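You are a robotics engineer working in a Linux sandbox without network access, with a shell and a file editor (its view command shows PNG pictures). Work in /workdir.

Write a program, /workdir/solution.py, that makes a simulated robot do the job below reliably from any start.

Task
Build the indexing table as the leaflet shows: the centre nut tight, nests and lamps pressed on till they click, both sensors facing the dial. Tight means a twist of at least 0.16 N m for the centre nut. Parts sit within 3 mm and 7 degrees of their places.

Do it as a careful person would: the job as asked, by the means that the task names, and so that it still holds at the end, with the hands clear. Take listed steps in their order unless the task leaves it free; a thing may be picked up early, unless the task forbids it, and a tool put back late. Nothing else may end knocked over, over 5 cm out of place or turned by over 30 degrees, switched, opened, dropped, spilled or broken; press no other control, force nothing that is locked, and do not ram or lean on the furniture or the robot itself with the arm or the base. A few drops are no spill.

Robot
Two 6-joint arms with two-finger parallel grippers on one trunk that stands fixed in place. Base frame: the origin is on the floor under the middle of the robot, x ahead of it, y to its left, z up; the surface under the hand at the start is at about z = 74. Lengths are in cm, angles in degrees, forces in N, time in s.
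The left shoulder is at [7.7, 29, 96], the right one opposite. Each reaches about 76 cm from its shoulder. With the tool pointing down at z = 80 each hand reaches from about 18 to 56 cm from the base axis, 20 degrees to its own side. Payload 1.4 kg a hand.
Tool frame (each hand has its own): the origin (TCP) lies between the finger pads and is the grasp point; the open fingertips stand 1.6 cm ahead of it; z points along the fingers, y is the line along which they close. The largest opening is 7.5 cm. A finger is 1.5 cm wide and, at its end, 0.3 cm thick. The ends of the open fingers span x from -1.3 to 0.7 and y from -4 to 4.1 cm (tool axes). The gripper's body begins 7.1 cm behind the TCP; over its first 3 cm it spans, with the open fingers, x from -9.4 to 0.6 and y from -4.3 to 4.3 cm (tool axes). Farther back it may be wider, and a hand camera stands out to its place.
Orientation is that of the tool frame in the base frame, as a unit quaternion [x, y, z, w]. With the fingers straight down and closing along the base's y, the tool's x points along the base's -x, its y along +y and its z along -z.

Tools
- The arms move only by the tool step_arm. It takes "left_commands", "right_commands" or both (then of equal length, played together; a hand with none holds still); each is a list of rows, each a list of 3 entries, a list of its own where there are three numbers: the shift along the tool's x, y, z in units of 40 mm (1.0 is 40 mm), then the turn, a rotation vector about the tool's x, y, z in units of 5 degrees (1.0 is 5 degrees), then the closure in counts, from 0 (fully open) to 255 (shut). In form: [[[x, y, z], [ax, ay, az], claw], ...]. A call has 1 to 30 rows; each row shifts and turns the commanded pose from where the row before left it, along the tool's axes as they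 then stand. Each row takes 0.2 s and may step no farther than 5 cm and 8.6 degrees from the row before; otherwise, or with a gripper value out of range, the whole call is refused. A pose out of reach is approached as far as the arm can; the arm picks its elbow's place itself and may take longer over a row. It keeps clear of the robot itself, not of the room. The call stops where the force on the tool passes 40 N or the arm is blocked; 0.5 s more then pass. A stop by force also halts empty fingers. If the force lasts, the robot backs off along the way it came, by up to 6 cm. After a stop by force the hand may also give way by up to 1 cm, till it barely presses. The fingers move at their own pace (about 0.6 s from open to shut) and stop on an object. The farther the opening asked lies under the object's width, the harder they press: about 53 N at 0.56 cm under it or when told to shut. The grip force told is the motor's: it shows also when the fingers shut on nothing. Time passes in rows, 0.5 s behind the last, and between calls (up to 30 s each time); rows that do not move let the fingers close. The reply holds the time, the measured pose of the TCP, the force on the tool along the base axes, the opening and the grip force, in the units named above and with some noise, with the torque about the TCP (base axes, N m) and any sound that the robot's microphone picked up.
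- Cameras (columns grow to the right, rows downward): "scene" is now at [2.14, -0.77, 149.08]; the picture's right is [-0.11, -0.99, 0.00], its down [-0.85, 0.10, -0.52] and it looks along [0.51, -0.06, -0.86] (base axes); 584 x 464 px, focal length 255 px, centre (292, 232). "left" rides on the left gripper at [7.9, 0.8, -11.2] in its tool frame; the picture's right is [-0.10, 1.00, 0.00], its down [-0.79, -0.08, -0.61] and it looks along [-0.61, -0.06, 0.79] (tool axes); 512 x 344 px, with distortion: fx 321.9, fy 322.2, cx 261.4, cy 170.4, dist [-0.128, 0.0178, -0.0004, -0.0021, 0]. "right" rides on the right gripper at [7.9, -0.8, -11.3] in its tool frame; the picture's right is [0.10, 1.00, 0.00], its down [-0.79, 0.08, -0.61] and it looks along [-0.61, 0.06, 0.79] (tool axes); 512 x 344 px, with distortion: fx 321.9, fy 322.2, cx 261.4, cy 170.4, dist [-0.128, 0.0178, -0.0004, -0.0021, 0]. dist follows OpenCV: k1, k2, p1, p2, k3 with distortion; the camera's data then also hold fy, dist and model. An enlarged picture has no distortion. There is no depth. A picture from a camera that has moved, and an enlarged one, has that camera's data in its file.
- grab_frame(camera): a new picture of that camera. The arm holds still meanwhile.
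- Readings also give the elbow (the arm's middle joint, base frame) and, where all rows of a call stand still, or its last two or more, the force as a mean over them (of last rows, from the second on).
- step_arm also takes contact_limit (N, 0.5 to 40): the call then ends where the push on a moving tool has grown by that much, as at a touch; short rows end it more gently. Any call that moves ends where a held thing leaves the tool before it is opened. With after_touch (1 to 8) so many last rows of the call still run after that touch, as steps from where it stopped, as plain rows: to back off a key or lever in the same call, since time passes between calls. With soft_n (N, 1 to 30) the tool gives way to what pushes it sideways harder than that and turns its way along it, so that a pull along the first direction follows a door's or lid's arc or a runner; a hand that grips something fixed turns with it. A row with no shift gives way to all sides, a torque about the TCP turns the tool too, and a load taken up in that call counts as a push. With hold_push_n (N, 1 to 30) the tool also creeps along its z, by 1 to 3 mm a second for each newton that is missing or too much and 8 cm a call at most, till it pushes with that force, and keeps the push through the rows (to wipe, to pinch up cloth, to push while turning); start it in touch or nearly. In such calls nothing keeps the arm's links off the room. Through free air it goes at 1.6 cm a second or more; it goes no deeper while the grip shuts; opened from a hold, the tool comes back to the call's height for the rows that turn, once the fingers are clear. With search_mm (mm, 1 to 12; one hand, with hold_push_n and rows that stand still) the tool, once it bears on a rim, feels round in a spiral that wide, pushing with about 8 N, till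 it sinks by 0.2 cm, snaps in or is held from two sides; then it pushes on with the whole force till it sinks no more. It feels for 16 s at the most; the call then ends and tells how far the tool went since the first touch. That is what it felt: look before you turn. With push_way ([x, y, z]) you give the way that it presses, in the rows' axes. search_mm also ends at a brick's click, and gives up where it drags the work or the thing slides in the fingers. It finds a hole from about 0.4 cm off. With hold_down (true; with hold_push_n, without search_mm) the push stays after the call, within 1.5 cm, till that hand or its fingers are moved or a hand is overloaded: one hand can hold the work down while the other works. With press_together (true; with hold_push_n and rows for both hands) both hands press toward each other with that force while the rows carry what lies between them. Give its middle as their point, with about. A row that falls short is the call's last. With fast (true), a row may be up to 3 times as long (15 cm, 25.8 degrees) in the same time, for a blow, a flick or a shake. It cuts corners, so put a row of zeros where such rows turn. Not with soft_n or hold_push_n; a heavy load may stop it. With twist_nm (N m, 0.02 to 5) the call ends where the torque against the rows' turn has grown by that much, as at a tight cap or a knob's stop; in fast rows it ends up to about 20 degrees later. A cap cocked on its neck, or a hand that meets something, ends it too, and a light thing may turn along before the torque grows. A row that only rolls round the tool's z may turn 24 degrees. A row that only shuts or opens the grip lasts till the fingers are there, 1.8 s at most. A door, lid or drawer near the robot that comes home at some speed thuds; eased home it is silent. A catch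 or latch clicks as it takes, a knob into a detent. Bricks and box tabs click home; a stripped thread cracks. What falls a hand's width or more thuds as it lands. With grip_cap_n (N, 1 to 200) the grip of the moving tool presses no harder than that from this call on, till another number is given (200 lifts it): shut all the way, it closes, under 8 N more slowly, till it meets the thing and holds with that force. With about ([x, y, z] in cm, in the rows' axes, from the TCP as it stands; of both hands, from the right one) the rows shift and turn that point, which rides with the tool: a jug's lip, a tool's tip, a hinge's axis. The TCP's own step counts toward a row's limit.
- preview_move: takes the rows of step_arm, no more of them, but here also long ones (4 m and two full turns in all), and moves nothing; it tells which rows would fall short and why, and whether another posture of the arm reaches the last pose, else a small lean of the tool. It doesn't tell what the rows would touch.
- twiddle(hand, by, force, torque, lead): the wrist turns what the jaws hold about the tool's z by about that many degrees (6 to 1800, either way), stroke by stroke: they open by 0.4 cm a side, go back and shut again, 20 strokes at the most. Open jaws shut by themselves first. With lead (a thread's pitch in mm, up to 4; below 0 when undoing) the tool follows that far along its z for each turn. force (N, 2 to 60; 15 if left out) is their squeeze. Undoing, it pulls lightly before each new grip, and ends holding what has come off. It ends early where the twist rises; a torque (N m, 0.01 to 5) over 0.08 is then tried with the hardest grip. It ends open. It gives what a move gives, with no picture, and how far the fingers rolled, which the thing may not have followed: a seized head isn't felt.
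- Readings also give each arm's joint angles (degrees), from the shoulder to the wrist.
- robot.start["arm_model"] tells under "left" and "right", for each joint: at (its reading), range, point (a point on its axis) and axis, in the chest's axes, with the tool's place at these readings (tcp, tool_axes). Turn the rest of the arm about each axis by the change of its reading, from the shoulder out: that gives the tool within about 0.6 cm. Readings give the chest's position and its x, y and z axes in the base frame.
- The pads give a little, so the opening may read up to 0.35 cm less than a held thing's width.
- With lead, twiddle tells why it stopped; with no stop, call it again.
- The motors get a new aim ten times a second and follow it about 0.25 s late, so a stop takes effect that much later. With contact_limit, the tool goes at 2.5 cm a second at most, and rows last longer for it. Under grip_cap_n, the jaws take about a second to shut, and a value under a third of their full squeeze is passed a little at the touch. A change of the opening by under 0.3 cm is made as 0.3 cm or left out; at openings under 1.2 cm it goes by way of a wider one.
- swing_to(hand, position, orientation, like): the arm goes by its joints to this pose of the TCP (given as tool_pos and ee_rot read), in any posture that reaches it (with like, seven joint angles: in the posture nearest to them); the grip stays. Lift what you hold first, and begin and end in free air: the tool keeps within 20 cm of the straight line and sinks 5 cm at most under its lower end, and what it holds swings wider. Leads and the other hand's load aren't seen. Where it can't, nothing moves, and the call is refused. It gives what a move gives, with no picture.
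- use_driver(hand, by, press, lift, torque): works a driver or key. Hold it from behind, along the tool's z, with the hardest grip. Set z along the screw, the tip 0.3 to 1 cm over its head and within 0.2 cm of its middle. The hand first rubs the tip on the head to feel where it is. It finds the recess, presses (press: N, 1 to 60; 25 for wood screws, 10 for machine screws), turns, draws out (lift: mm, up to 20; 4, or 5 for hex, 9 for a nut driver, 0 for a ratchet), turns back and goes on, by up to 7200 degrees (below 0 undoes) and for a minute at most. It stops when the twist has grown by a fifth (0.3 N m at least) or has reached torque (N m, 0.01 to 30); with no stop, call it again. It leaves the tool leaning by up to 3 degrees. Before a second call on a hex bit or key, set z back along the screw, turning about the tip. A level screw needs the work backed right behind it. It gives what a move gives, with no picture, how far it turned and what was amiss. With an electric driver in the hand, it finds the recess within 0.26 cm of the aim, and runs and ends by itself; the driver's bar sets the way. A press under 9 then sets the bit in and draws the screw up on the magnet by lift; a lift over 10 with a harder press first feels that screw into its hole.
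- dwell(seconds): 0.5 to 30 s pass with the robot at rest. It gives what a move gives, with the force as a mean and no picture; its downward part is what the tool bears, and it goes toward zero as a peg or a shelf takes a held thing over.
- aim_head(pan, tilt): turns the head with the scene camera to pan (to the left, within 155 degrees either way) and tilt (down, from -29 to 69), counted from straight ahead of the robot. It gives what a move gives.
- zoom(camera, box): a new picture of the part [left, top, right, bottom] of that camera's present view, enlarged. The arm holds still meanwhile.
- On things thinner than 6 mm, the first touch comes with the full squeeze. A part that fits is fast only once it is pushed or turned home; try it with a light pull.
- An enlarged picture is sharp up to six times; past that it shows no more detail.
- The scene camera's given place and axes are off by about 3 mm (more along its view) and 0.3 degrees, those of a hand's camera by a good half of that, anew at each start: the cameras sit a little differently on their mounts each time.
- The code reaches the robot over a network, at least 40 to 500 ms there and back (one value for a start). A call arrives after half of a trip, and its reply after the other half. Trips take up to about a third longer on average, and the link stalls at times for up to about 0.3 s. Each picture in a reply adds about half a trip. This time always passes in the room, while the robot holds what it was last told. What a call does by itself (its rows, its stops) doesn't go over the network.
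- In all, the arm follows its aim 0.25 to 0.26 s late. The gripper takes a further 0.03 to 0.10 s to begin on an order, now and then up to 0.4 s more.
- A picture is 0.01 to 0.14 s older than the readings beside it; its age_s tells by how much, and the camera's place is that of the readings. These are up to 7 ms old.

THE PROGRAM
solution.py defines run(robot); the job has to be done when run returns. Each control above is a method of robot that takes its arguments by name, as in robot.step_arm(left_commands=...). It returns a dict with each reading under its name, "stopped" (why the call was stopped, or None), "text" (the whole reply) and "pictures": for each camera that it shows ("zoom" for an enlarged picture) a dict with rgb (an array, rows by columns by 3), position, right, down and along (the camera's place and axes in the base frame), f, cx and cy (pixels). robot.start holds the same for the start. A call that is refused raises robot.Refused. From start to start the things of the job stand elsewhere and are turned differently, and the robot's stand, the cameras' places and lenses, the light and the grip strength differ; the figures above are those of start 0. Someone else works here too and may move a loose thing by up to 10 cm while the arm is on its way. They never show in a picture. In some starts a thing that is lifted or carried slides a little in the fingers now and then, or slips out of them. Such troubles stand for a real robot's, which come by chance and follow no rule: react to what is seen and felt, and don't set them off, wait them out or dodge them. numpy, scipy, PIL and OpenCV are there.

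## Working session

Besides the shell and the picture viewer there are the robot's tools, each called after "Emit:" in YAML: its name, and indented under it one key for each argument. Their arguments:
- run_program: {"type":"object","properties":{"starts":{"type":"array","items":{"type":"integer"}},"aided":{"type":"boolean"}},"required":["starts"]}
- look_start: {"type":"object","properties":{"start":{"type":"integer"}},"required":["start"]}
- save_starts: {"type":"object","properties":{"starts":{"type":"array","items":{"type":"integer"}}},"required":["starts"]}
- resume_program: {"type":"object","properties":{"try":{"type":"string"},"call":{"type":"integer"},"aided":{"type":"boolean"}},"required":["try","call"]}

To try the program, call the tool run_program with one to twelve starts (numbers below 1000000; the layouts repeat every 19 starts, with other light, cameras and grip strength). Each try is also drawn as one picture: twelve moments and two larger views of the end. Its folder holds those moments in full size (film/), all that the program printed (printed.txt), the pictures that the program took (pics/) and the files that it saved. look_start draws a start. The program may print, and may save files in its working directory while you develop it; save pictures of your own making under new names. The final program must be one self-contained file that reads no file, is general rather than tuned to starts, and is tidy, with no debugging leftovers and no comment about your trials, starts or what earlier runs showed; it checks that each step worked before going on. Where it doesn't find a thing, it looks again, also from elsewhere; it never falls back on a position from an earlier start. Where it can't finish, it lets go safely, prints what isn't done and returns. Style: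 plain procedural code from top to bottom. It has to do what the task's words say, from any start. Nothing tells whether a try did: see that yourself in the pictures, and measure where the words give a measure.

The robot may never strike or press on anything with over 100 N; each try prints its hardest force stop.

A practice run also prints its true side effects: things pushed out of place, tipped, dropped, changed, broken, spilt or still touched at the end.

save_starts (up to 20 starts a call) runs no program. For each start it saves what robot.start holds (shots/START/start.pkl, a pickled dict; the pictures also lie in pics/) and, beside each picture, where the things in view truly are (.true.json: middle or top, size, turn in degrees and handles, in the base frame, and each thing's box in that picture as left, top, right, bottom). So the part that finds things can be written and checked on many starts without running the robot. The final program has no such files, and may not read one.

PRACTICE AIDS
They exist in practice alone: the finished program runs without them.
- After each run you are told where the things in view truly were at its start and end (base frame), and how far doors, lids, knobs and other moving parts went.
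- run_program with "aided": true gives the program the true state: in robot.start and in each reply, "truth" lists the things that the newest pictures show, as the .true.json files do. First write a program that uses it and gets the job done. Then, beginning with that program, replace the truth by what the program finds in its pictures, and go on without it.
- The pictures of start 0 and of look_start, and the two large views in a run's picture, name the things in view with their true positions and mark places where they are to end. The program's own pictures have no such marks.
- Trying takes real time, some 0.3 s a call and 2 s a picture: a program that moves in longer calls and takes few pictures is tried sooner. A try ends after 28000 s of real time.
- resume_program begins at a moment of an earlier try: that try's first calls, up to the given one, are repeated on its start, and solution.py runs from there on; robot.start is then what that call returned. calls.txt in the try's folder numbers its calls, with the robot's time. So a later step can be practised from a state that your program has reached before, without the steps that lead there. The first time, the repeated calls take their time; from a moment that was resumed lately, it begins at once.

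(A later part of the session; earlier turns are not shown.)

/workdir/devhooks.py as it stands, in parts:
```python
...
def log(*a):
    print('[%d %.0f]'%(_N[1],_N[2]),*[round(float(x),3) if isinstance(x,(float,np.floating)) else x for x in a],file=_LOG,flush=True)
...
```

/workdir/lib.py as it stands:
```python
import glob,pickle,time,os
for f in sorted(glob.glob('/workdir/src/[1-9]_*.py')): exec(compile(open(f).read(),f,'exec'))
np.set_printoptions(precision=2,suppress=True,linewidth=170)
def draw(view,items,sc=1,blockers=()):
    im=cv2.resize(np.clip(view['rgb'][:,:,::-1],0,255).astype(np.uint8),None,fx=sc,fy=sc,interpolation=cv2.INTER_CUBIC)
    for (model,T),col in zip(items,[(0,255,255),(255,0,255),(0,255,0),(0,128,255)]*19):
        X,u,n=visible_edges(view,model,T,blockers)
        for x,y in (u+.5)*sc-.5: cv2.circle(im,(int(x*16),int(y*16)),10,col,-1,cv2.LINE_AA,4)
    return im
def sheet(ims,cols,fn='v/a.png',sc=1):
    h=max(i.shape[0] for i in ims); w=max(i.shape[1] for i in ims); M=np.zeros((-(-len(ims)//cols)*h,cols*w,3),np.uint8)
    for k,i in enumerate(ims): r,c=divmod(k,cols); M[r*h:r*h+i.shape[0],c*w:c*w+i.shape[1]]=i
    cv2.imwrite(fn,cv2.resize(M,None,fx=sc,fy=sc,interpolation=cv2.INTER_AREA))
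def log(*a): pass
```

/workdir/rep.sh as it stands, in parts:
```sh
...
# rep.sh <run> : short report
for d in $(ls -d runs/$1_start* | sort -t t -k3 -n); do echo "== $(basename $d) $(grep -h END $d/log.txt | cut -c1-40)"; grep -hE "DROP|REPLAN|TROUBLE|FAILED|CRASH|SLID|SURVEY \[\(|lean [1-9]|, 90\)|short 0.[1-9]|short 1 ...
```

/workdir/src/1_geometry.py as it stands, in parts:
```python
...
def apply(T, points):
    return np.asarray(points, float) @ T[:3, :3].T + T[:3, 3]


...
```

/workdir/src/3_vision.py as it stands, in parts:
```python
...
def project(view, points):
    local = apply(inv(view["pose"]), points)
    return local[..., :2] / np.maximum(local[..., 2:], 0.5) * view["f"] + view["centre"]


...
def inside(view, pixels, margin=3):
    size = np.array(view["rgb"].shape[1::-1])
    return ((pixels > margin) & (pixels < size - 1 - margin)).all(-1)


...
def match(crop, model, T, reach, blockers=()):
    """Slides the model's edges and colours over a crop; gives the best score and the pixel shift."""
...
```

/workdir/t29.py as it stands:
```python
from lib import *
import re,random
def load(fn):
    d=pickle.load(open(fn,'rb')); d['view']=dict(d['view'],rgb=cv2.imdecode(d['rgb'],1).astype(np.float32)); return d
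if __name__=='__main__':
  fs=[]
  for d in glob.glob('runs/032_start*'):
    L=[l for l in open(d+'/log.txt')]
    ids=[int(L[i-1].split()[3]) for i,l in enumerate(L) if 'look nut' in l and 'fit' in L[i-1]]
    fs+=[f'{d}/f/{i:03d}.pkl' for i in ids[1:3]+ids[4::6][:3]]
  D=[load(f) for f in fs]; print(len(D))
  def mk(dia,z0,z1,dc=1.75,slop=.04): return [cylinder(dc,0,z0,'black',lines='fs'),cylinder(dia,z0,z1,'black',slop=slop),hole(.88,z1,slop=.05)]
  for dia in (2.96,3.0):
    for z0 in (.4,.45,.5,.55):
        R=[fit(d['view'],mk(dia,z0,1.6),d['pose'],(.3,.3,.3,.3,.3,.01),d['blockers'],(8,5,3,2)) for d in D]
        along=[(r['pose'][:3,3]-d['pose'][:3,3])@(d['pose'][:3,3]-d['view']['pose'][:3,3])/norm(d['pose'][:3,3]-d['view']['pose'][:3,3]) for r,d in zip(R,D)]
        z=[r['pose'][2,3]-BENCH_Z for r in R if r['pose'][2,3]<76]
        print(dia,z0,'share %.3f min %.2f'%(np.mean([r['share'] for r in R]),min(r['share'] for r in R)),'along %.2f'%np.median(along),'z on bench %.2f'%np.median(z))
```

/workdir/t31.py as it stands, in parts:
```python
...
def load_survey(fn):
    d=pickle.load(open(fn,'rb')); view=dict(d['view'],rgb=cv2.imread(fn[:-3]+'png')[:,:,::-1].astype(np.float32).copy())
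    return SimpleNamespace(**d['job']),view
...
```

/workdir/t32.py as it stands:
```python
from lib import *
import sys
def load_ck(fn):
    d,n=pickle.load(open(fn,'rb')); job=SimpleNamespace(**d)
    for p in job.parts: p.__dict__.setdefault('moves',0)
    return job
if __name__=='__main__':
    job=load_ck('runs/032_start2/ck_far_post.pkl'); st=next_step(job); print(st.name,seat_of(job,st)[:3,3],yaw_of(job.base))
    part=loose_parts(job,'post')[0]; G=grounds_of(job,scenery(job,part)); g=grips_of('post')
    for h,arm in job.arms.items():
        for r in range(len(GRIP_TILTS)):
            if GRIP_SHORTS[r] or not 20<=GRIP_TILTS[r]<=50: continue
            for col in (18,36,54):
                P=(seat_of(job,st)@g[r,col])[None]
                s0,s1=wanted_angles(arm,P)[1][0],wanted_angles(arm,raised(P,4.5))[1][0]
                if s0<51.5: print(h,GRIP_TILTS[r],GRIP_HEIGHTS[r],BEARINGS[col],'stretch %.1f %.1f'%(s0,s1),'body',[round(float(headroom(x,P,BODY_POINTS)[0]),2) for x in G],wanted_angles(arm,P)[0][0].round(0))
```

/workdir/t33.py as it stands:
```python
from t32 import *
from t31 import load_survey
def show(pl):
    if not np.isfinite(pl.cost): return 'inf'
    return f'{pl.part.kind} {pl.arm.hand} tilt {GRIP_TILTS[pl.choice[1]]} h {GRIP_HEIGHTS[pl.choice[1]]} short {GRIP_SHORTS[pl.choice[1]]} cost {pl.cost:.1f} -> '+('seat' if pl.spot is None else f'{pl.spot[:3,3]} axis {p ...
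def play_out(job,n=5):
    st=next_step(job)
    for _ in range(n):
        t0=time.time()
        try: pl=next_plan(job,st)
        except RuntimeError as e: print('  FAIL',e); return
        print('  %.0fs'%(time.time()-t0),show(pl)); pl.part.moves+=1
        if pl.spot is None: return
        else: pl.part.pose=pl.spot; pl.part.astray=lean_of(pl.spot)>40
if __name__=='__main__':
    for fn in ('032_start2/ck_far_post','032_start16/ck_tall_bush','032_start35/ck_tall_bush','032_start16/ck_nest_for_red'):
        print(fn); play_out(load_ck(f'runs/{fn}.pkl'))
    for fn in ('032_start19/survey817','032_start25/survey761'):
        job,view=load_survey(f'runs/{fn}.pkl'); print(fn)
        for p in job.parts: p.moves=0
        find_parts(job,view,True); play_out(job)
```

Emit:
run_program:
  starts: [2,16,19,25,31,35,39,42,43,45,47,51]

```text
start 2: the program ran to its end; ended at 2907 s after 1258 calls; force stops 0; side effects: none; picture: runs/033_start2/film.png
truly, at the start (base frame, cm): short bush middle [58.8, -23.5, 74.6], turned 43.0 degrees; tall bush middle [34.7, 33.5, 74.9], turned -81.0 degrees; drive crank middle [39.8, -44.1, 75.4], turned -162.0 degrees; star wheel middle [55.5, 44.9, 75.8], turned -150.0 degrees; dial plate middle [59.5, 25.9, 75.1], turned -82.0 degrees; red workpiece middle [52.6, -55.6, 75.2], turned -58.0 degrees; yellow workpiece middle [76.4, -35.2, 75.2], turned 49.0 degrees; green workpiece middle [44.6, -33.4, 75.2], turned -155.0 degrees; blue workpiece middle [34.5, -26.8, 75.2], turned 30.0 degrees; sensor post middle [55.1, 13.2, 77.6], turned 96.0 degrees; light sensor middle [68.4, 3.6, 75.4], turned -105.0 degrees; sensor post middle [39.9, 29.8, 77.6], turned -121.0 degrees; light sensor middle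 [36.6, 39.3, 75.4], turned 19.0 degrees; centre nut middle [36.9, 2.1, 74.8], turned 114.0 degrees; dial nest middle [69.7, -6.0, 74.9], turned 67.0 degrees; dial nest middle [64.7, -33.1, 74.9], turned -115.0 degrees
truly, at the end (base frame, cm): tall bush middle [51.0, -3.0, 77.5], turned -86.0 degrees; drive crank middle [51.0, -11.0, 79.2], turned -89.0 degrees; star wheel middle [51.0, -3.0, 80.2], turned 179.0 degrees; dial plate middle [51.0, -3.0, 82.1], turned -92.0 degrees; red workpiece middle [45.6, -2.9, 83.9], turned -79.0 degrees; yellow workpiece middle [50.8, -8.4, 83.9], turned 44.0 degrees; green workpiece middle [56.4, -3.1, 83.9], turned 155.0 degrees; blue workpiece middle [51.2, 2.4, 83.9], turned -28.0 degrees; sensor post middle [51.0, 6.6, 80.2], turned 0.0 degrees; light sensor middle [51.0, 6.2, 84.2], turned 0.0 degrees; sensor post middle [60.6, -3.0, 80.2], turned 0.0 degrees; light sensor middle [60.2, -3.0, 84.2], turned -90.0 degrees; centre nut middle [51.0, -3.0, 84.1], turned 153.0 degrees; dial nest middle [56.4, -3.2, 82.6], turned 89.0 degrees; dial nest middle [50.8, -8.4, 82.6], turned -62.0 degrees; dial nest middle [51.1, 2.4, 82.6], turned 23.0 degrees
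green lamp: it isn't where it was
left post: it isn't where it was
left post: no hand gets at it
left post: it isn't where it was
left post: it isn't where it was
left post: it isn't where it was
left post: it isn't where it was
left post: no hand gets at it

start 16: the program ran to its end; ended at 1262 s after 669 calls; force stops 0; side effects: none; picture: runs/033_start16/film.png
truly, at the start (base frame, cm): short bush middle [39.2, -14.2, 74.6], turned 106.0 degrees; tall bush middle [37.7, 12.8, 74.9], turned 161.0 degrees; drive crank middle [59.6, -34.2, 75.4], turned -101.0 degrees; star wheel middle [38.3, 32.4, 75.8], turned 39.0 degrees; dial plate middle [55.3, 36.1, 75.1], turned -94.0 degrees; red workpiece middle [46.3, -21.6, 75.2], turned 128.0 degrees; yellow workpiece middle [40.8, -26.1, 75.2], turned -174.0 degrees; green workpiece middle [50.1, -14.3, 75.2], turned -56.0 degrees; blue workpiece middle [42.5, -48.5, 75.2], turned -170.0 degrees; sensor post middle [40.2, 21.5, 77.6], turned -68.0 degrees; sensor post middle [70.5, 51.4, 77.6], turned -29.0 degrees; light sensor middle [41.9, 43.3, 75.4], turned -10.0 degrees; centre nut middle [55.2, 55.4, 74.8], turned -15.0 degrees; dial nest middle [36.6, -0.8, 74.9], turned -103.0 degrees; dial nest middle [67.8, -17.5, 74.9], turned 52.0 degrees; dial nest middle [70.3, -0.6, 74.9], turned -77.0 degrees
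truly, at the end (base frame, cm): short bush middle [51.0, 0.0, 77.2], turned 46.0 degrees; tall bush middle [51.0, 7.0, 77.5], turned 16.0 degrees; drive crank middle [51.0, -1.0, 79.2], turned -90.0 degrees; star wheel middle [51.0, 7.0, 80.2], turned -1.0 degrees; dial plate middle [51.0, 7.0, 82.1], turned -91.0 degrees; red workpiece middle [46.3, -21.6, 75.2], turned 128.0 degrees; yellow workpiece middle [40.8, -26.1, 75.2], turned -174.0 degrees; green workpiece middle [50.1, -14.3, 75.2], turned -56.0 degrees; blue workpiece middle [42.5, -48.5, 75.2], turned -170.0 degrees; sensor post middle [40.2, 21.5, 77.6], turned -68.0 degrees; light sensor middle [68.8, 38.5, 75.4], turned 98.0 degrees; sensor post middle [70.5, 51.4, 77.6], turned -29.0 degrees; light sensor middle [41.9, 43.3, 75.4], turned -10.0 degrees; centre nut middle [51.0, 7.0, 84.1], turned -35.0 degrees; dial nest middle [51.0, 12.4, 82.6], turned 126.0 degrees; dial nest middle [50.9, 1.6, 82.6], turned -8.0 degrees
nest for red: the jaws missed it
nest for red: no hand gets at it
nest for red: no hand gets at it
nest for red: no hand gets at it
nest for red: no hand gets at it
nest for red: no hand gets at it
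nest for red: no hand gets at it

start 19: the program ran to its end; ended at 1459 s after 846 calls; force stops 0; side effects: none; picture: runs/033_start19/film.png
truly, at the start (base frame, cm): short bush middle [31.6, -18.4, 74.6], turned 41.0 degrees; tall bush middle [51.5, 18.8, 74.9], turned -76.0 degrees; drive crank middle [32.2, -30.2, 75.4], turned 146.0 degrees; star wheel middle [39.4, 37.1, 75.8], turned 179.0 degrees; red workpiece middle [48.1, -42.6, 75.2], turned -153.0 degrees; yellow workpiece middle [30.9, -9.7, 75.2], turned 45.0 degrees; green workpiece middle [34.9, -50.8, 75.2], turned 61.0 degrees; blue workpiece middle [67.4, -32.7, 75.2], turned -131.0 degrees; sensor post middle [37.6, 27.2, 77.6], turned 138.0 degrees; light sensor middle [48.7, 39.6, 75.4], turned -104.0 degrees; sensor post middle [61.8, 13.7, 77.6], turned -41.0 degrees; light sensor middle [31.6, 38.9, 75.4], turned 109.0 degrees; centre nut middle [31.3, 3.9, 74.8], turned 169.0 degrees; dial nest middle [45.3, -32.2, 74.9], turned 120.0 degrees; dial nest middle [45.7, -21.7, 74.9], turned 49.0 degrees; dial nest middle [65.0, 4.4, 74.9], turned -40.0 degrees
truly, at the end (base frame, cm): short bush middle [46.0, -5.0, 77.2], turned -158.0 degrees; tall bush middle [46.0, 2.0, 77.5], turned 165.0 degrees; drive crank middle [46.0, -6.0, 79.2], turned -90.0 degrees; star wheel middle [46.0, 2.0, 80.2], turned 90.0 degrees; dial plate middle [46.0, 2.0, 82.1], turned 179.0 degrees; red workpiece middle [40.7, 2.1, 83.9], turned 168.0 degrees; yellow workpiece middle [46.0, -3.4, 83.9], turned -45.0 degrees; green workpiece middle [51.4, 2.0, 83.9], turned 26.0 degrees; blue workpiece middle [46.1, 7.4, 83.9], turned -40.0 degrees; sensor post middle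 [55.6, 2.0, 80.2], turned 90.0 degrees; light sensor middle [55.1, 2.0, 84.2], turned -90.0 degrees; sensor post middle [46.0, 11.6, 80.2], turned 90.0 degrees; light sensor middle [46.0, 11.1, 84.2], turned 0.0 degrees; centre nut middle [46.0, 2.0, 84.1], turned -12.0 degrees; dial nest middle [51.4, 1.9, 82.6], turned -136.0 degrees; dial nest middle [45.9, -3.4, 82.6], turned -122.0 degrees
left post: it slipped out of the fingers

start 25: the program ran to its end; ended at 1862 s after 947 calls; force stops 0; side effects: none; picture: runs/033_start25/film.png
truly, at the start (base frame, cm): short bush middle [33.1, -18.0, 74.6], turned 91.0 degrees; tall bush middle [33.9, 6.9, 74.9], turned -50.0 degrees; drive crank middle [38.6, -57.1, 75.4], turned 58.0 degrees; star wheel middle [38.2, 16.6, 75.8], turned -76.0 degrees; dial plate middle [53.8, 20.1, 75.1], turned -173.0 degrees; red workpiece middle [49.0, -43.9, 75.2], turned -79.0 degrees; yellow workpiece middle [38.9, -39.6, 75.2], turned -14.0 degrees; blue workpiece middle [32.1, -43.5, 75.2], turned 18.0 degrees; sensor post middle [38.7, 29.5, 77.6], turned -54.0 degrees; light sensor middle [43.0, 44.3, 75.4], turned 8.0 degrees; sensor post middle [54.3, 38.9, 77.6], turned -3.0 degrees; light sensor middle [62.1, 6.1, 75.4], turned -103.0 degrees; centre nut middle [31.6, -0.1, 74.8], turned -174.0 degrees; dial nest middle [31.5, -33.8, 74.9], turned -133.0 degrees; dial nest middle [40.8, -30.3, 74.9], turned 66.0 degrees; dial nest middle [55.4, -58.8, 74.9], turned 143.0 degrees
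truly, at the end (base frame, cm): tall bush middle [46.0, -8.0, 77.5], turned 154.0 degrees; drive crank middle [46.0, -16.0, 79.2], turned -90.0 degrees; star wheel middle [46.0, -8.0, 80.2], turned -91.0 degrees; dial plate middle [46.0, -8.0, 82.1], turned 89.0 degrees; red workpiece middle [40.5, -7.9, 83.9], turned 101.0 degrees; yellow workpiece middle [45.8, -13.4, 83.9], turned -5.0 degrees; green workpiece middle [51.4, -8.2, 83.9], turned 100.0 degrees; blue workpiece middle [46.0, -2.6, 83.9], turned 138.0 degrees; sensor post middle [55.6, -8.1, 80.2], turned 180.0 degrees; light sensor middle [55.1, -8.1, 84.2], turned -90.0 degrees; sensor post middle [46.0, 1.6, 80.2], turned -180.0 degrees; light sensor middle [46.0, 1.2, 84.2], turned 0.0 degrees; centre nut middle [46.0, -8.0, 84.1], turned -104.0 degrees; dial nest middle [46.1, -2.6, 82.6], turned 117.0 degrees; dial nest middle [51.4, -8.2, 82.6], turned 35.0 degrees; dial nest middle [45.8, -13.4, 82.6], turned 102.0 degrees

start 31: the program ran to its end; ended at 1524 s after 885 calls; force stops 0; side effects: none; picture: runs/033_start31/film.png
truly, at the start (base frame, cm): short bush middle [52.4, -29.2, 74.6], turned -20.0 degrees; tall bush middle [48.5, 40.7, 74.9], turned 51.0 degrees; drive crank middle [51.5, -48.7, 75.4], turned 150.0 degrees; star wheel middle [69.4, 44.6, 75.8], turned -176.0 degrees; dial plate middle [54.0, 23.5, 75.1], turned -158.0 degrees; red workpiece middle [30.6, -26.8, 75.2], turned 171.0 degrees; yellow workpiece middle [31.0, -13.9, 75.2], turned -132.0 degrees; green workpiece middle [69.9, -25.3, 75.2], turned -64.0 degrees; blue workpiece middle [67.7, -37.0, 75.2], turned 21.0 degrees; sensor post middle [37.7, 24.8, 77.6], turned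 -41.0 degrees; light sensor middle [70.6, 30.4, 75.4], turned 138.0 degrees; sensor post middle [42.7, 38.9, 77.6], turned 84.0 degrees; light sensor middle [47.8, 48.8, 75.4], turned -20.0 degrees; centre nut middle [33.2, 12.5, 74.8], turned 32.0 degrees; dial nest middle [44.7, -23.8, 74.9], turned 64.0 degrees; dial nest middle [33.2, -45.6, 74.9], turned 116.0 degrees
truly, at the end (base frame, cm): short bush middle [46.0, -5.0, 77.2], turned -34.0 degrees; tall bush middle [46.0, 2.0, 77.5], turned -19.0 degrees; drive crank middle [46.0, -6.0, 79.2], turned -90.0 degrees; dial plate middle [46.0, 2.0, 82.1], turned -1.0 degrees; red workpiece middle [40.5, 2.1, 83.9], turned 59.0 degrees; yellow workpiece middle [45.9, -3.4, 83.9], turned 139.0 degrees; green workpiece middle [51.4, 1.9, 83.9], turned -64.0 degrees; blue workpiece middle [46.1, 7.3, 83.9], turned 112.0 degrees; sensor post middle [46.0, 11.6, 80.2], turned 0.0 degrees; light sensor middle [46.0, 11.1, 84.2], turned 0.0 degrees; sensor post middle [55.6, 2.0, 80.2], turned 0.0 degrees; light sensor middle [55.2, 2.0, 84.2], turned -89.0 degrees; centre nut middle [46.0, 2.0, 84.1], turned 42.0 degrees; dial nest middle [45.9, -3.4, 82.6], turned -122.0 degrees; dial nest middle [46.1, 7.4, 82.6], turned -141.0 degrees; dial nest middle [40.6, 2.1, 82.6], turned 104.0 degrees
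left sensor: the jaws missed it

start 35: the program ran to its end; ended at 1552 s after 694 calls; force stops 0; side effects: none; picture: runs/033_start35/film.png
truly, at the start (base frame, cm): short bush middle [39.2, -14.2, 74.6], turned 106.0 degrees; tall bush middle [37.7, 12.8, 74.9], turned 161.0 degrees; drive crank middle [59.6, -34.2, 75.4], turned -101.0 degrees; star wheel middle [38.3, 32.4, 75.8], turned 39.0 degrees; dial plate middle [55.3, 36.1, 75.1], turned -94.0 degrees; red workpiece middle [46.3, -21.6, 75.2], turned 128.0 degrees; yellow workpiece middle [40.8, -26.1, 75.2], turned -174.0 degrees; green workpiece middle [50.1, -14.3, 75.2], turned -56.0 degrees; blue workpiece middle [42.5, -48.5, 75.2], turned -170.0 degrees; sensor post middle [40.2, 21.5, 77.6], turned -68.0 degrees; light sensor middle [68.8, 38.5, 75.4], turned 98.0 degrees; sensor post middle [70.5, 51.4, 77.6], turned -29.0 degrees; light sensor middle [41.9, 43.3, 75.4], turned -10.0 degrees; centre nut middle [55.2, 55.4, 74.8], turned -15.0 degrees; dial nest middle [36.6, -0.8, 74.9], turned -103.0 degrees; dial nest middle [67.8, -17.5, 74.9], turned 52.0 degrees
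truly, at the end (base frame, cm): tall bush middle [51.0, 7.0, 77.5], turned 75.0 degrees; drive crank middle [51.0, -1.0, 79.2], turned -89.0 degrees; star wheel middle [51.0, 7.0, 80.2], turned 1.0 degrees; dial plate middle [51.0, 7.0, 82.1], turned -89.0 degrees; red workpiece middle [46.3, -21.6, 75.2], turned 128.0 degrees; yellow workpiece middle [40.8, -26.1, 75.2], turned -174.0 degrees; green workpiece middle [50.1, -14.3, 75.2], turned -56.0 degrees; blue workpiece middle [42.5, -48.5, 75.2], turned -170.0 degrees; sensor post middle [40.2, 21.5, 77.6], turned -68.0 degrees; light sensor middle [68.8, 38.5, 75.4], turned 98.0 degrees; sensor post middle [70.5, 51.4, 77.6], turned -29.0 degrees; light sensor middle [41.9, 43.3, 75.4], turned -10.0 degrees; centre nut middle [51.0, 7.0, 84.1], turned -35.0 degrees; dial nest middle [50.9, 12.4, 82.6], turned 17.0 degrees; dial nest middle [51.1, 1.6, 82.6], turned -13.0 degrees; dial nest middle [73.5, 2.8, 74.9], turned 163.0 degrees
tall bush: the jaws missed it
nest for red: no hand gets at it
nest for red: no hand gets at it
nest for red: no hand gets at it
nest for red: no hand gets at it
nest for red: no hand gets at it
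nest for red: no hand gets at it
nest for red: no hand gets at it

start 39: the program ran to its end; ended at 2900 s after 1453 calls; force stops 0; side effects: none; picture: runs/033_start39/film.png
truly, at the start (base frame, cm): short bush middle [33.7, 19.0, 74.6], turned 65.0 degrees; tall bush middle [31.0, 32.6, 74.9], turned -80.0 degrees; drive crank middle [58.7, -40.2, 75.4], turned 168.0 degrees; star wheel middle [42.2, 55.8, 75.8], turned -168.0 degrees; dial plate middle [46.7, 37.2, 75.1], turned 6.0 degrees; red workpiece middle [59.9, -8.3, 75.2], turned -43.0 degrees; yellow workpiece middle [44.8, -42.5, 75.2], turned -165.0 degrees; green workpiece middle [54.7, -29.2, 75.2], turned -19.0 degrees; blue workpiece middle [49.0, -28.8, 75.2], turned 141.0 degrees; light sensor middle [54.9, 55.9, 75.4], turned -158.0 degrees; sensor post middle [33.0, 38.6, 77.6], turned 26.0 degrees; light sensor middle [59.0, 30.3, 75.4], turned 45.0 degrees; centre nut middle [62.0, 23.3, 74.8], turned -141.0 degrees; dial nest middle [34.1, -7.8, 74.9], turned 73.0 degrees; dial nest middle [32.6, 3.4, 74.9], turned -5.0 degrees; dial nest middle [61.3, 2.6, 74.9], turned 113.0 degrees
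truly, at the end (base frame, cm): short bush middle [46.0, 5.0, 77.2], turned -60.0 degrees; tall bush middle [46.0, 12.0, 77.5], turned -80.0 degrees; drive crank middle [46.0, 4.0, 79.2], turned -90.0 degrees; star wheel middle [46.0, 12.0, 80.2], turned 179.0 degrees; dial plate middle [46.0, 12.0, 82.1], turned -91.0 degrees; red workpiece middle [40.5, 12.1, 83.9], turned -14.0 degrees; yellow workpiece middle [45.9, 6.6, 83.9], turned 162.0 degrees; green workpiece middle [51.4, 11.8, 83.9], turned -64.0 degrees; blue workpiece middle [46.1, 17.3, 83.9], turned 110.0 degrees; sensor post middle [46.0, 21.6, 80.2], turned 90.0 degrees; light sensor middle [39.2, 53.8, 75.3], turned -97.0 degrees; sensor post middle [55.6, 12.0, 80.2], turned 90.0 degrees; light sensor middle [55.1, 12.0, 84.2], turned -90.0 degrees; centre nut middle [46.0, 12.0, 84.1], turned -71.0 degrees; dial nest middle [51.4, 11.8, 82.6], turned 72.0 degrees; dial nest middle [46.1, 17.4, 82.6], turned 163.0 degrees
dial: it doesn't go on
dial: it doesn't go on
left sensor: the jaws don't get round it
left sensor: the jaws missed it
left sensor: it doesn't go on
left sensor: it doesn't go on
left sensor: it doesn't go on
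left sensor: it doesn't go on
left sensor: it doesn't go on

start 42: the program did not end by itself; ended at 66 s after 53 calls; force stops 0; side effects: none; picture: runs/033_start42/film.png
truly, at the start (base frame, cm): short bush middle [34.0, 9.3, 74.6], turned 178.0 degrees; tall bush middle [32.3, -3.0, 74.9], turned 53.0 degrees; drive crank middle [56.5, -50.5, 75.4], turned -19.0 degrees; star wheel middle [62.4, 39.8, 75.8], turned 61.0 degrees; dial plate middle [47.5, 17.6, 75.1], turned 178.0 degrees; red workpiece middle [60.1, -26.3, 75.2], turned 1.0 degrees; yellow workpiece middle [54.6, -31.1, 75.2], turned -68.0 degrees; green workpiece middle [51.0, -41.0, 75.2], turned -4.0 degrees; blue workpiece middle [36.8, -44.6, 75.2], turned -94.0 degrees; sensor post middle [40.2, 33.1, 77.6], turned -54.0 degrees; light sensor middle [34.7, 18.0, 75.4], turned 59.0 degrees; sensor post middle [35.0, 40.2, 77.6], turned 111.0 degrees; light sensor middle [41.0, 44.9, 75.4], turned 65.0 degrees; centre nut middle [63.6, -6.3, 74.8], turned -130.0 degrees; dial nest middle [65.1, 2.2, 74.9], turned 96.0 degrees; dial nest middle [43.4, -47.9, 74.9], turned -142.0 degrees
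truly, at the end (base frame, cm): short bush middle [34.0, 9.3, 74.6], turned 178.0 degrees; tall bush middle [32.3, -3.0, 74.9], turned 53.0 degrees; drive crank middle [56.5, -50.5, 75.4], turned -19.0 degrees; star wheel middle [62.4, 39.8, 75.8], turned 61.0 degrees; dial plate middle [47.5, 17.6, 75.1], turned 178.0 degrees; red workpiece middle [60.1, -26.3, 75.2], turned 1.0 degrees; yellow workpiece middle [54.6, -31.1, 75.2], turned -68.0 degrees; green workpiece middle [51.0, -41.0, 75.2], turned -4.0 degrees; blue workpiece middle [36.8, -44.6, 75.2], turned -94.0 degrees; sensor post middle [40.2, 33.1, 77.6], turned -54.0 degrees; light sensor middle [34.7, 18.0, 75.4], turned 59.0 degrees; sensor post middle [35.0, 40.2, 77.6], turned 111.0 degrees; light sensor middle [41.0, 44.9, 75.4], turned 65.0 degrees; centre nut middle [63.6, -6.3, 74.8], turned -130.0 degrees; dial nest middle [65.1, 2.2, 74.9], turned 96.0 degrees; dial nest middle [43.4, -47.9, 74.9], turned -142.0 degrees

start 43: the program ran to its end; ended at 1277 s after 811 calls; force stops 0; side effects: none; picture: runs/033_start43/film.png
truly, at the start (base frame, cm): short bush middle [34.3, -13.0, 74.6], turned 39.0 degrees; tall bush middle [37.5, 18.3, 74.9], turned -6.0 degrees; drive crank middle [33.7, -28.7, 75.4], turned -89.0 degrees; star wheel middle [37.5, 29.9, 75.8], turned -140.0 degrees; dial plate middle [58.3, 45.2, 75.1], turned 14.0 degrees; red workpiece middle [58.8, -27.6, 75.2], turned 70.0 degrees; yellow workpiece middle [43.2, -35.9, 75.2], turned 5.0 degrees; green workpiece middle [64.6, -14.0, 75.2], turned -93.0 degrees; blue workpiece middle [42.5, -49.1, 75.2], turned 24.0 degrees; sensor post middle [37.6, 46.8, 77.6], turned 44.0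 degrees; light sensor middle [35.3, 41.1, 75.4], turned -49.0 degrees; sensor post middle [48.1, 30.0, 77.6], turned -61.0 degrees; light sensor middle [54.2, 20.2, 75.4], turned -102.0 degrees; centre nut middle [43.8, 42.2, 74.8], turned 142.0 degrees; dial nest middle [43.8, -42.1, 74.9], turned 117.0 degrees; dial nest middle [50.9, -33.9, 74.9], turned 145.0 degrees
truly, at the end (base frame, cm): short bush middle [46.0, -5.0, 77.2], turned -16.0 degrees; tall bush middle [46.0, 2.0, 77.5], turned -10.0 degrees; drive crank middle [46.0, -6.0, 79.2], turned -90.0 degrees; star wheel middle [46.0, 2.0, 80.2], turned 179.0 degrees; dial plate middle [46.0, 2.0, 82.1], turned -1.0 degrees; red workpiece middle [40.6, 2.1, 83.9], turned 29.0 degrees; yellow workpiece middle [45.9, -3.5, 83.9], turned -74.0 degrees; green workpiece middle [51.4, 1.9, 83.9], turned -94.0 degrees; blue workpiece middle [46.1, 7.4, 83.9], turned -11.0 degrees; sensor post middle [55.6, 2.0, 80.2], turned 90.0 degrees; light sensor middle [46.0, 11.2, 84.2], turned 1.0 degrees; sensor post middle [46.0, 11.6, 80.2], turned -89.0 degrees; light sensor middle [55.2, 2.0, 84.2], turned -90.0 degrees; centre nut middle [46.0, 2.0, 84.1], turned 161.0 degrees; dial nest middle [46.1, 7.4, 82.6], turned -137.0 degrees; dial nest middle [51.4, 1.9, 82.6], turned -147.0 degrees
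tall bush: it isn't where it was

start 45: the program ran to its end; ended at 1760 s after 892 calls; force stops 0; side effects: none; picture: runs/033_start45/film.png
truly, at the start (base frame, cm): short bush middle [62.8, -21.2, 74.6], turned -5.0 degrees; tall bush middle [48.5, 46.2, 74.9], turned 120.0 degrees; drive crank middle [34.7, -27.3, 75.4], turned -38.0 degrees; star wheel middle [60.8, 18.5, 75.8], turned -140.0 degrees; dial plate middle [64.8, 36.7, 75.1], turned -30.0 degrees; red workpiece middle [55.5, -45.6, 75.2], turned -148.0 degrees; yellow workpiece middle [32.0, -41.0, 75.2], turned 109.0 degrees; green workpiece middle [38.3, -46.6, 75.2], turned 141.0 degrees; blue workpiece middle [60.2, -35.9, 75.2], turned -28.0 degrees; sensor post middle [36.9, 30.2, 77.6], turned 13.0 degrees; light sensor middle [34.3, 41.1, 75.4], turned 116.0 degrees; sensor post middle [45.6, 17.2, 77.6], turned 44.0 degrees; light sensor middle [48.3, 32.2, 75.4], turned 170.0 degrees; centre nut middle [39.2, 49.4, 74.8], turned 14.0 degrees; dial nest middle [54.7, -20.3, 74.9], turned 168.0 degrees; dial nest middle [47.6, -48.0, 74.9], turned -164.0 degrees
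truly, at the end (base frame, cm): tall bush middle [46.0, 2.0, 77.5], turned -19.0 degrees; drive crank middle [45.9, -6.0, 79.2], turned -94.0 degrees; dial plate middle [46.0, 2.0, 82.1], turned -90.0 degrees; red workpiece middle [40.6, 2.0, 83.9], turned -89.0 degrees; yellow workpiece middle [46.0, -3.4, 83.9], turned 20.0 degrees; green workpiece middle [51.4, 2.0, 83.9], turned 104.0 degrees; blue workpiece middle [46.0, 7.4, 83.9], turned -50.0 degrees; sensor post middle [55.6, 2.0, 80.2], turned 91.0 degrees; light sensor middle [46.0, 11.1, 84.2], turned 0.0 degrees; sensor post middle [46.0, 11.6, 80.2], turned 90.0 degrees; light sensor middle [55.2, 2.0, 84.2], turned -89.0 degrees; centre nut middle [46.0, 2.0, 84.1], turned -39.0 degrees; dial nest middle [51.4, 1.9, 82.6], turned -147.0 degrees; dial nest middle [46.0, -3.4, 82.6], turned -49.0 degrees; dial nest middle [40.6, 2.0, 82.6], turned 110.0 degrees; dial nest middle [46.0, 7.4, 82.6], turned 69.0 degrees

start 47: the program ran to its end; ended at 2464 s after 1285 calls; force stops 0; side effects: none; picture: runs/033_start47/film.png
truly, at the start (base frame, cm): short bush middle [50.0, -51.8, 74.6], turned 142.0 degrees; tall bush middle [31.1, 2.3, 74.9], turned 6.0 degrees; drive crank middle [30.7, -21.2, 75.4], turned -136.0 degrees; star wheel middle [31.9, 14.2, 75.8], turned 83.0 degrees; dial plate middle [54.0, 22.6, 75.1], turned -160.0 degrees; red workpiece middle [32.3, -39.8, 75.2], turned -116.0 degrees; yellow workpiece middle [41.1, -49.3, 75.2], turned -32.0 degrees; green workpiece middle [33.9, -10.1, 75.2], turned -136.0 degrees; blue workpiece middle [39.3, -35.8, 75.2], turned 45.0 degrees; sensor post middle [43.1, 43.3, 77.6], turned 78.0 degrees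; light sensor middle [62.3, 44.7, 75.4], turned -113.0 degrees; sensor post middle [40.6, 20.0, 77.6], turned 122.0 degrees; light sensor middle [67.7, 0.4, 75.4], turned -106.0 degrees; centre nut middle [61.5, 4.4, 74.8], turned -110.0 degrees; dial nest middle [32.9, -32.4, 74.9], turned 26.0 degrees; dial nest middle [62.7, -20.0, 74.9], turned -165.0 degrees
truly, at the end (base frame, cm): drive crank middle [46.0, -11.0, 79.2], turned -90.0 degrees; star wheel middle [46.0, -3.0, 80.2], turned -88.0 degrees; dial plate middle [46.0, -3.0, 82.1], turned -88.0 degrees; red workpiece middle [40.6, -3.2, 83.9], turned 95.0 degrees; yellow workpiece middle [46.1, -8.4, 83.9], turned -36.0 degrees; green workpiece middle [51.3, -2.8, 84.4], turned -135.0 degrees; blue workpiece middle [45.8, 2.4, 83.9], turned -74.0 degrees; sensor post middle [55.6, -3.0, 80.2], turned 90.0 degrees; light sensor middle [55.2, -3.0, 84.2], turned -90.0 degrees; sensor post middle [46.0, 6.6, 80.2], turned 0.0 degrees; light sensor middle [46.4, 29.9, 75.4], turned 90.0 degrees; centre nut middle [46.0, -3.0, 84.1], turned -60.0 degrees; dial nest middle [40.6, -3.2, 82.6], turned -155.0 degrees; dial nest middle [45.8, 2.4, 82.6], turned 178.0 degrees; dial nest middle [46.1, -8.4, 82.6], turned 112.0 degrees; dial nest middle [51.4, -2.8, 82.6], turned -108.0 degrees
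far post: it slipped out of the fingers
left post: it isn't where it was
left post: no hand gets at it
left post: no hand gets at it
left post: it isn't where it was
left post: it isn't where it was
left post: it isn't where it was
left post: it isn't where it was

start 51: the program ran to its end; ended at 1499 s after 876 calls; force stops 0; side effects: none; picture: runs/033_start51/film.png
truly, at the start (base frame, cm): short bush middle [59.7, -23.4, 74.6], turned 17.0 degrees; tall bush middle [39.3, 49.5, 74.9], turned -65.0 degrees; drive crank middle [73.4, -18.3, 75.4], turned -36.0 degrees; star wheel middle [40.6, 57.9, 75.8], turned 165.0 degrees; dial plate middle [55.9, 37.3, 75.1], turned 139.0 degrees; red workpiece middle [40.4, -8.6, 75.2], turned -50.0 degrees; yellow workpiece middle [70.6, -35.8, 75.2], turned 157.0 degrees; green workpiece middle [64.3, 13.8, 75.2], turned -130.0 degrees; blue workpiece middle [32.7, -19.9, 75.2], turned 144.0 degrees; sensor post middle [57.1, 58.7, 77.6], turned -92.0 degrees; light sensor middle [51.2, 53.8, 75.4], turned -16.0 degrees; sensor post middle [34.3, 32.6, 77.6], turned -158.0 degrees; light sensor middle [34.7, 40.4, 75.4], turned 109.0 degrees; centre nut middle [33.4, 10.3, 74.8], turned 126.0 degrees; dial nest middle [47.7, -16.4, 74.9], turned -160.0 degrees; dial nest middle [45.6, -31.1, 74.9], turned -63.0 degrees
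truly, at the end (base frame, cm): short bush middle [46.0, 5.0, 77.2], turned 22.0 degrees; tall bush middle [46.0, 12.0, 77.5], turned 61.0 degrees; drive crank middle [46.0, 4.0, 79.2], turned -91.0 degrees; star wheel middle [46.0, 12.0, 80.2], turned 1.0 degrees; dial plate middle [46.0, 12.0, 82.1], turned -179.0 degrees; red workpiece middle [40.6, 12.0, 83.9], turned 130.0 degrees; yellow workpiece middle [46.1, 6.6, 83.9], turned 155.0 degrees; green workpiece middle [51.4, 12.0, 83.9], turned -132.0 degrees; blue workpiece middle [45.9, 17.3, 83.9], turned -128.0 degrees; sensor post middle [46.0, 21.6, 80.2], turned -180.0 degrees; light sensor middle [55.2, 12.0, 84.2], turned -90.0 degrees; sensor post middle [55.6, 12.0, 80.2], turned -90.0 degrees; light sensor middle [46.0, 21.2, 84.2], turned 0.0 degrees; centre nut middle [46.0, 12.0, 84.1], turned -75.0 degrees; dial nest middle [51.4, 12.1, 82.6], turned -45.0 degrees; dial nest middle [46.1, 6.6, 82.6], turned 87.0 degrees
```

```bash
cd /workdir; tail -5 runs/033_start42/log.txt | cut -c1-200; tail -5 runs/033_start42/printed.txt; tail -3 runs/033_start42/calls.txt | cut -c1-200; for s in 2 47; do echo == $s; grep -E "CARRY|REPLAN|TROUBLE|SURVEY|still|find |SEATED|missing" runs/033_start$s/log.txt | sed 's/array//g; s/  */ /g' | awk '/CARRY post/{f=1} f' | cut -c1-150 | head -34; done
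```

```text
[48 55]    fit 8 model share 0.87 n 463 [ 0.15  0.1   0.06  0.26  0.14 -0.13]
[50 58]    fit 9 model share 0.86 n 451 [ 0.07  0.16 -0.18  0.06  0.1   0.05]
[52 60]    fit 10 model share 0.90 n 324 [ 0.01  0.33 -0.13 -0.15  0.    0.06]
[52 60] CAL right 5 [-1.11 -0.38  0.57 -0.42 -2.15  0.95 -0.02 -0.4  -0.    0.02  0.3   0.1  -0.06  0.09 -0.02  0.01 -0.21 -0.11]
[53 66] checkpoint tall_bush call 53
51 60.5 s step_arm
52 60.7 s zoom
53 65.9 s step_arm
== 2
[722 1187] CARRY post -> (([36., 0.]), 0) left tilt 0.0 short 0.0 cost 6.758 from [39.76 29.53 74. ] lean 0
[742 1232] CARRY post -> far post right tilt 37.5 short 0.0 cost 5.258 from [35.95 -0.23 74. ] lean 0
[770 1293] SEATED far post [ 0. 0. 0. -0. -0. -0.] 0.0 0
[770 1293] CARRY post -> left post left tilt 25.0 short 0.0 cost 0.693 from [54.89 12.84 74. ] lean 0
[802 1346] SEATED left post [-0.01 -0.01 0.01 -0.04 0.26 -0.03] 0.768 142
[802 1346] CARRY sensor -> (([36., 0.]), 0) left tilt 0.0 short 0.0 cost 5.088 from [36.35 39.44 74. ] lean 0
[820 1382] CARRY sensor -> far sensor right tilt 40.0 short 0.0 cost 3.588 from [36.08 0.02 74. ] lean 0
[849 1445] SEATED far sensor [-0.04 -0. -0.02 -0.02 0.21 0.06] 0.835 97
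[849 1445] CARRY sensor -> (([46., 30.]), 0) left tilt 50.0 short 0.0 cost 9.14 from [68.66 3.13 74. ] lean 0
[870 1488] CARRY sensor -> left sensor left tilt 25.0 short 0.0 cost 1.499 from [46.13 30. 74. ] lean 0
[894 1527] SEATED left sensor [ 0.04 -0.02 -0.03 -0.12 0.02 -0.1 ] 0.762 105
[894 1527] CARRY green lamp -> green lamp right tilt 25.0 short 0.0 cost 0.763 from [ 55.49 -37.81 74. ] lean 0
[898 1540] TROUBLE green lamp it isn't where it was
[911 1547] still left sensor -0.109
[911 1547] still far sensor 0.935
[911 1547] still left post -0.388
[911 1547] still red workpiece 0.614
[911 1547] still yellow workpiece 0.66
[911 1547] still green workpiece 0.848
[911 1547] still blue workpiece 0.578
[911 1547] missing ['post', 'sensor', 'green lamp']
[911 1547] find post True [0.29, 0.18, 0.04, 0.03, 0.02, 0.01]
[911 1547] find sensor True [0.22, -0.01, -0.04, -0.07]
[911 1547] SURVEY [('post', None, True), ('sensor', None, False), ('green lamp', ([ 57. , -31.41, 74. ]), False)]
[913 1583] find post True [0.38, 0.21, -0.14, -0.17, -0.18, -0.21]
[913 1583] find sensor True [-0.17]
[915 1615] find sensor True [0.11]
[917 1619] find sensor True []
[919 1623] find sensor True [0.23, 0.18]
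[922 1634] find sensor True []
[924 1636] find sensor True [0.3, 0.15, 0.11]
[926 1644] find sensor True []
[928 1648] find sensor True [0.2, 0.13]
[929 1654] CARRY post -> (([46. , 26.4]), 90) left tilt 110.0 short 0.0 cost 12.353 from [43.32 9.05 78.09] lean 90
== 47
[751 1156] CARRY post -> far post right tilt 32.5 short 0.0 cost 3.041 from [40.64 20.07 74. ] lean 0
[777 1195] TROUBLE far post it slipped out of the fingers
[790 1203] still red workpiece 0.61
[790 1203] still yellow workpiece 0.66
[790 1203] still green workpiece 0.898
[790 1203] still blue workpiece 0.555
[790 1203] missing ['post']
[790 1203] find post True [0.8, 0.8, 0.05, 0.02, 0.01, -0.01]
[790 1203] SURVEY [('post', ([50.01, 21.36, 75.44]), True)]
[790 1203] CARRY post -> (([32., 3.]), 0) left tilt 0.0 short 0.0 cost 3.889 from [42.94 43.37 74. ] lean 0
[814 1264] CARRY post -> far post right tilt 25.0 short 0.0 cost 2.499 from [31.92 2.99 74. ] lean 0
[840 1318] SEATED far post [-0.01 0.03 -0.07 -0.19 -0.29 -0.04] 0.98 49
[840 1318] CARRY post -> (([46. , 26.4]), 90) left tilt 90.0 short 0.0 cost 10.433 from [50.01 21.36 75.44] lean 90
[863 1364] CARRY post -> (([32., 3.]), 0) left tilt 55.0 short 0.0 cost 7.443 from [45.97 26.47 75.17] lean 90
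[879 1397] CARRY post -> left post left tilt 25.0 short 0.0 cost 0.617 from [32.49 2.45 74. ] lean 0
[904 1435] SEATED left post [ 0.01 0.01 -0.01 -0.04 0.52 0.3 ] 0.845 142
[904 1435] CARRY sensor -> far sensor left tilt 40.0 short 0.0 cost 3.419 from [62.54 44.69 74. ] lean 0
[932 1483] SEATED far sensor [-0.06 -0.02 -0.09 0.08 0.56 0.3 ] 0.939 98
[932 1483] CARRY sensor -> (([38., 54.]), 0) left tilt 52.5 short 0.3 cost 10.767 from [68.19 0.44 74. ] lean 0
[960 1523] CARRY sensor -> left sensor left tilt 15.0 short 0.0 cost 0.835 from [38.21 54.25 74. ] lean 0
[985 1562] SEATED left sensor [ 0.01 0. -0.01 0.02 -0.04 -0.04] 0.776 107
[985 1562] CARRY green lamp -> green lamp right tilt 0.0 short 0.0 cost 0.0 from [32.4 -4.25 74. ] lean 0
[1013 1612] SEATED green lamp [-0.06 -0.01 -0.13 -0.62 -0.05 0. ] 0.942 137
[1013 1612] CARRY red lamp -> red lamp right tilt 0.0 short 0.0 cost 0.074 from [ 50.83 -25.34 74. ] lean 0
[1036 1648] SEATED red lamp [ 0.04 -0.04 0.08 -0.03 -0.05 0. ] 1.0 68
[1048 1656] still left sensor -0.27
[1048 1656] still far sensor 0.834
[1048 1656] still left post -0.259
[1048 1656] still red workpiece 0.601
[1048 1656] still yellow workpiece 0.646
[1048 1656] still green workpiece 0.16
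[1048 1656] still blue workpiece 0.594
[1048 1656] missing ['post', 'sensor']
[1048 1656] find post True [0.34, 0.17, 0.12, 0.06, 0.06, 0.05]
```

```bash
cd /workdir && cat > t34.py <<'E'
from t33 import *
import resource
t0=time.time(); play_out(load_ck('runs/033_start42/ck_tall_bush.pkl'),1); print(time.time()-t0,resource.getrusage(0).ru_maxrss/1e3)
E
timeout 300 python3 t34.py; ls -la --time-style=full-iso runs/033_start42 | head -20; python3 - <<'E'
from t31 import *
ims=[]
for fn in ('runs/033_start2/survey911','runs/033_start47/survey790','runs/033_start47/survey1048'):
    job,view=load_survey(fn+'.pkl'); u=project(view,apply(job.base,(2,2,5))).astype(int)
    a=cv2.imread(fn+'.png'); ims.append(cv2.resize(a[u[1]-100:u[1]+90,u[0]-150:u[0]+70],None,fx=2.3,fy=2.3,interpolation=cv2.INTER_CUBIC))
sheet(ims,3)
E
```

```text
  23s tall bush right tilt 15.0 h 0.0 short 0.0 cost 1.8 -> seat
23.142564058303833 531.6
total 3980
drwxr-xr-x   5 agent agent    4096 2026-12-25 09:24:58.020473371 +0000 .
drwxr-xr-x 101 agent agent    4096 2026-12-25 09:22:31.672468023 +0000 ..
-rw-r--r--   1 agent agent     868 1970-01-01 00:00:00.000000000 +0000 calls.txt
-rw-r--r--   1 agent agent   17523 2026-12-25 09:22:56.563881855 +0000 ck_tall_bush.pkl
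drwxr-xr-x   2 agent agent    4096 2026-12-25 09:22:52.284468776 +0000 f
drwxr-xr-x   2 agent agent    4096 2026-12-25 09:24:57.288473345 +0000 film
-rw-r--r--   1 agent agent 1184603 1970-01-01 00:00:00.000000000 +0000 film.png
-rw-r--r--   1 agent agent    1118 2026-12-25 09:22:56.563881855 +0000 log.txt
drwxr-xr-x   2 agent agent    4096 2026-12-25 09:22:51.386017684 +0000 pics
-rw-r--r--   1 agent agent       0 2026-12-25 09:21:31.556465825 +0000 printed.txt
-rw-r--r--   1 agent agent   95403 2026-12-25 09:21:31.210625613 +0000 solution.py
-rw-r--r--   1 agent agent  446514 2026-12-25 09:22:06.724467111 +0000 survey29.jpg
-rw-r--r--   1 agent agent   11363 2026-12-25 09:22:06.786333812 +0000 survey29.pkl
-rw-r--r--   1 agent agent 2274797 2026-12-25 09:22:06.780467113 +0000 survey29.png
```

View /workdir/v/a.png

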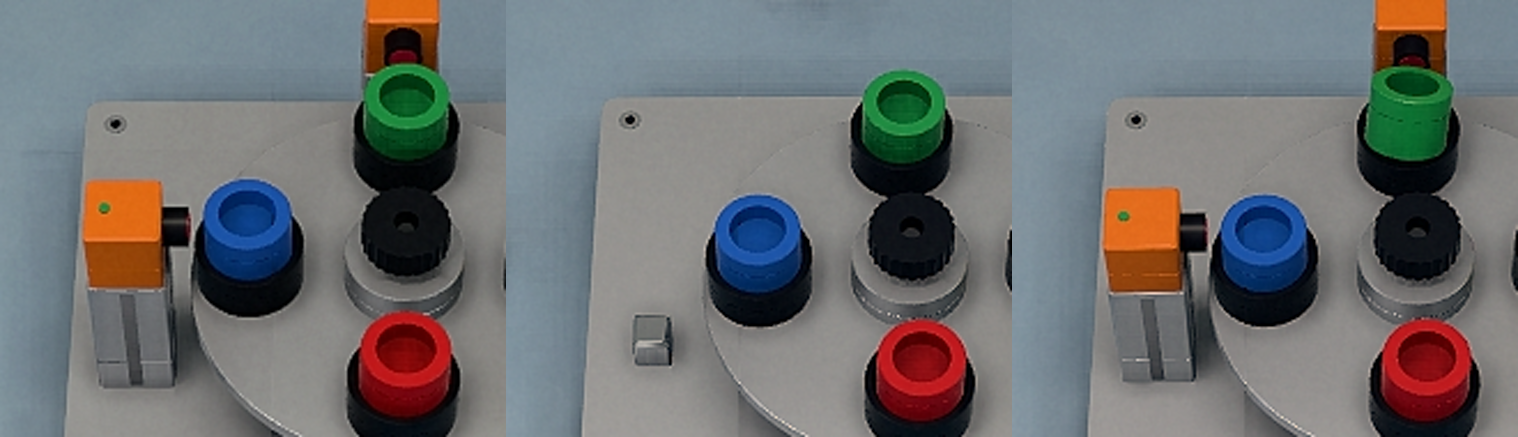

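```bash
cat /sys/fs/cgroup/memory.events 2>/dev/null; cat /sys/fs/cgroup/memory.max /sys/fs/cgroup/memory.peak 2>/dev/null; dmesg 2>/dev/null | tail -5; free -m; nproc; cd /workdir; for d in runs/033_start*; do echo $d $(stat -c %y $d/ck_tall_bush.pkl | cut -c12-19) $(stat -c %y $d/f/011.jpg 2>/dev/null| cut -c12-19); done; sed -n '/CARRY sensor -> far sensor/,/SEATED far sensor/p' runs/033_start47/log.txt | grep -v " fit " | cut -c1-170
```

```text
               total        used        free      shared  buff/cache   available
Mem:            3984         426        2709          13        1145        3558
Swap:              0           0           0
2
runs/033_start16 09:23:38 09:25:53
runs/033_start19 09:23:25 09:25:33
runs/033_start2 09:22:49 09:23:49
runs/033_start25 09:24:37 09:26:43
runs/033_start31 09:24:19 09:26:22
runs/033_start35 09:24:42 09:27:57
runs/033_start39 09:24:29 09:26:27
runs/033_start42 09:22:56
runs/033_start43 09:23:28 09:25:40
runs/033_start45 09:23:02 09:25:17
runs/033_start47 09:23:22 09:25:35
runs/033_start51 09:22:48 09:24:51
[904 1435] CARRY sensor -> far sensor left tilt 40.0 short 0.0 cost 3.419 from [62.54 44.69 74.  ] lean 0
[907 1449]   look sensor 1.051 0.846 [ 0.15  0.01 -0.43 -0.09 -0.1   0.7 ]
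[909 1450]   look sensor 1.009 0.812 [ 0.04  0.   -0.43 -0.13 -0.24  0.1 ]
[919 1460]   look sensor 0.943 0.779 [ 0.04 -0.02 -0.35 -0.14 -0.29  0.08]
[919 1460]   grip miss [ 0.02 -0.09 -0.12]
[920 1461]   gap 2.52
[920 1461]   turn cost 2.112
[923 1470]   hold [-0.01  0.02 -0.01 -0.01  0.08 -0.  ] 0.836 loose [ 0.11 -0.02  0.06  0.04  0.84 -0.  ] 0.821 
[924 1470]   carrier far post [ 0.01  0.01 -0.01 -0.    0.   -0.11] 0.632 19 yaw -0.146
[925 1474]   hover 0 [-0.04  0.16  2.01  0.2   0.09 -0.04]
[926 1477]   sink 0.4 [ 0.21  0.02  0.15 -0.19 -0.66 -0.04]
[927 1479]   sink -0.2 [ 0.06  0.1   0.12  0.11 -0.08 -0.15]
[927 1479]   HOME far sensor 0 [ 0.06  0.1   0.12  0.11 -0.08 -0.15]
[931 1483]   carrier far post [-0.01  0.02 -0.01 -0.02  0.01 -0.22] 0.952 104 yaw -0.37
[932 1483]   SEATED far sensor [-0.06 -0.02 -0.09  0.08  0.56  0.3 ] 0.939 98
```

```bash
cd /workdir && grep -E "fit [0-9]+ model" runs/033_start47/log.txt | awk -F'[][ ]+' '$2>790 && $2<1040 {printf "%s:%s:%s ", $2,$5,$10}'; echo; python3 - <<'E'
import re,cv2
from t29 import *
ims=[]
for l in open('runs/033_start47/log.txt'):
    m=re.match(r'\[(\d+) \d+\]\s+fit (\d+) model share \S+ n (\d+)',l)
    if m and 790<int(m[1])<1040 and int(m[3])>250:
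        d=load(f'runs/033_start47/f/{int(m[2]):03d}.pkl'); u=project(d['view'],np.array([51.1,-3,84.]))
        if not inside(d['view'],u,-20): continue
        a=cv2.getRectSubPix(d['view']['rgb'][:,:,::-1].astype('uint8').copy(),(220,200),tuple(map(float,u))); cv2.putText(a,m[1],(3,16),0,.6,(0,0,255),2); ims.append(a)
sheet(ims,7)
E
```

```text
830:425:314 839:426:331 894:470:661 903:471:965 924:487:203 931:489:289 977:520:802 984:522:1075 1004:539:259 1012:540:391 1027:556:442 1035:557:567 
```

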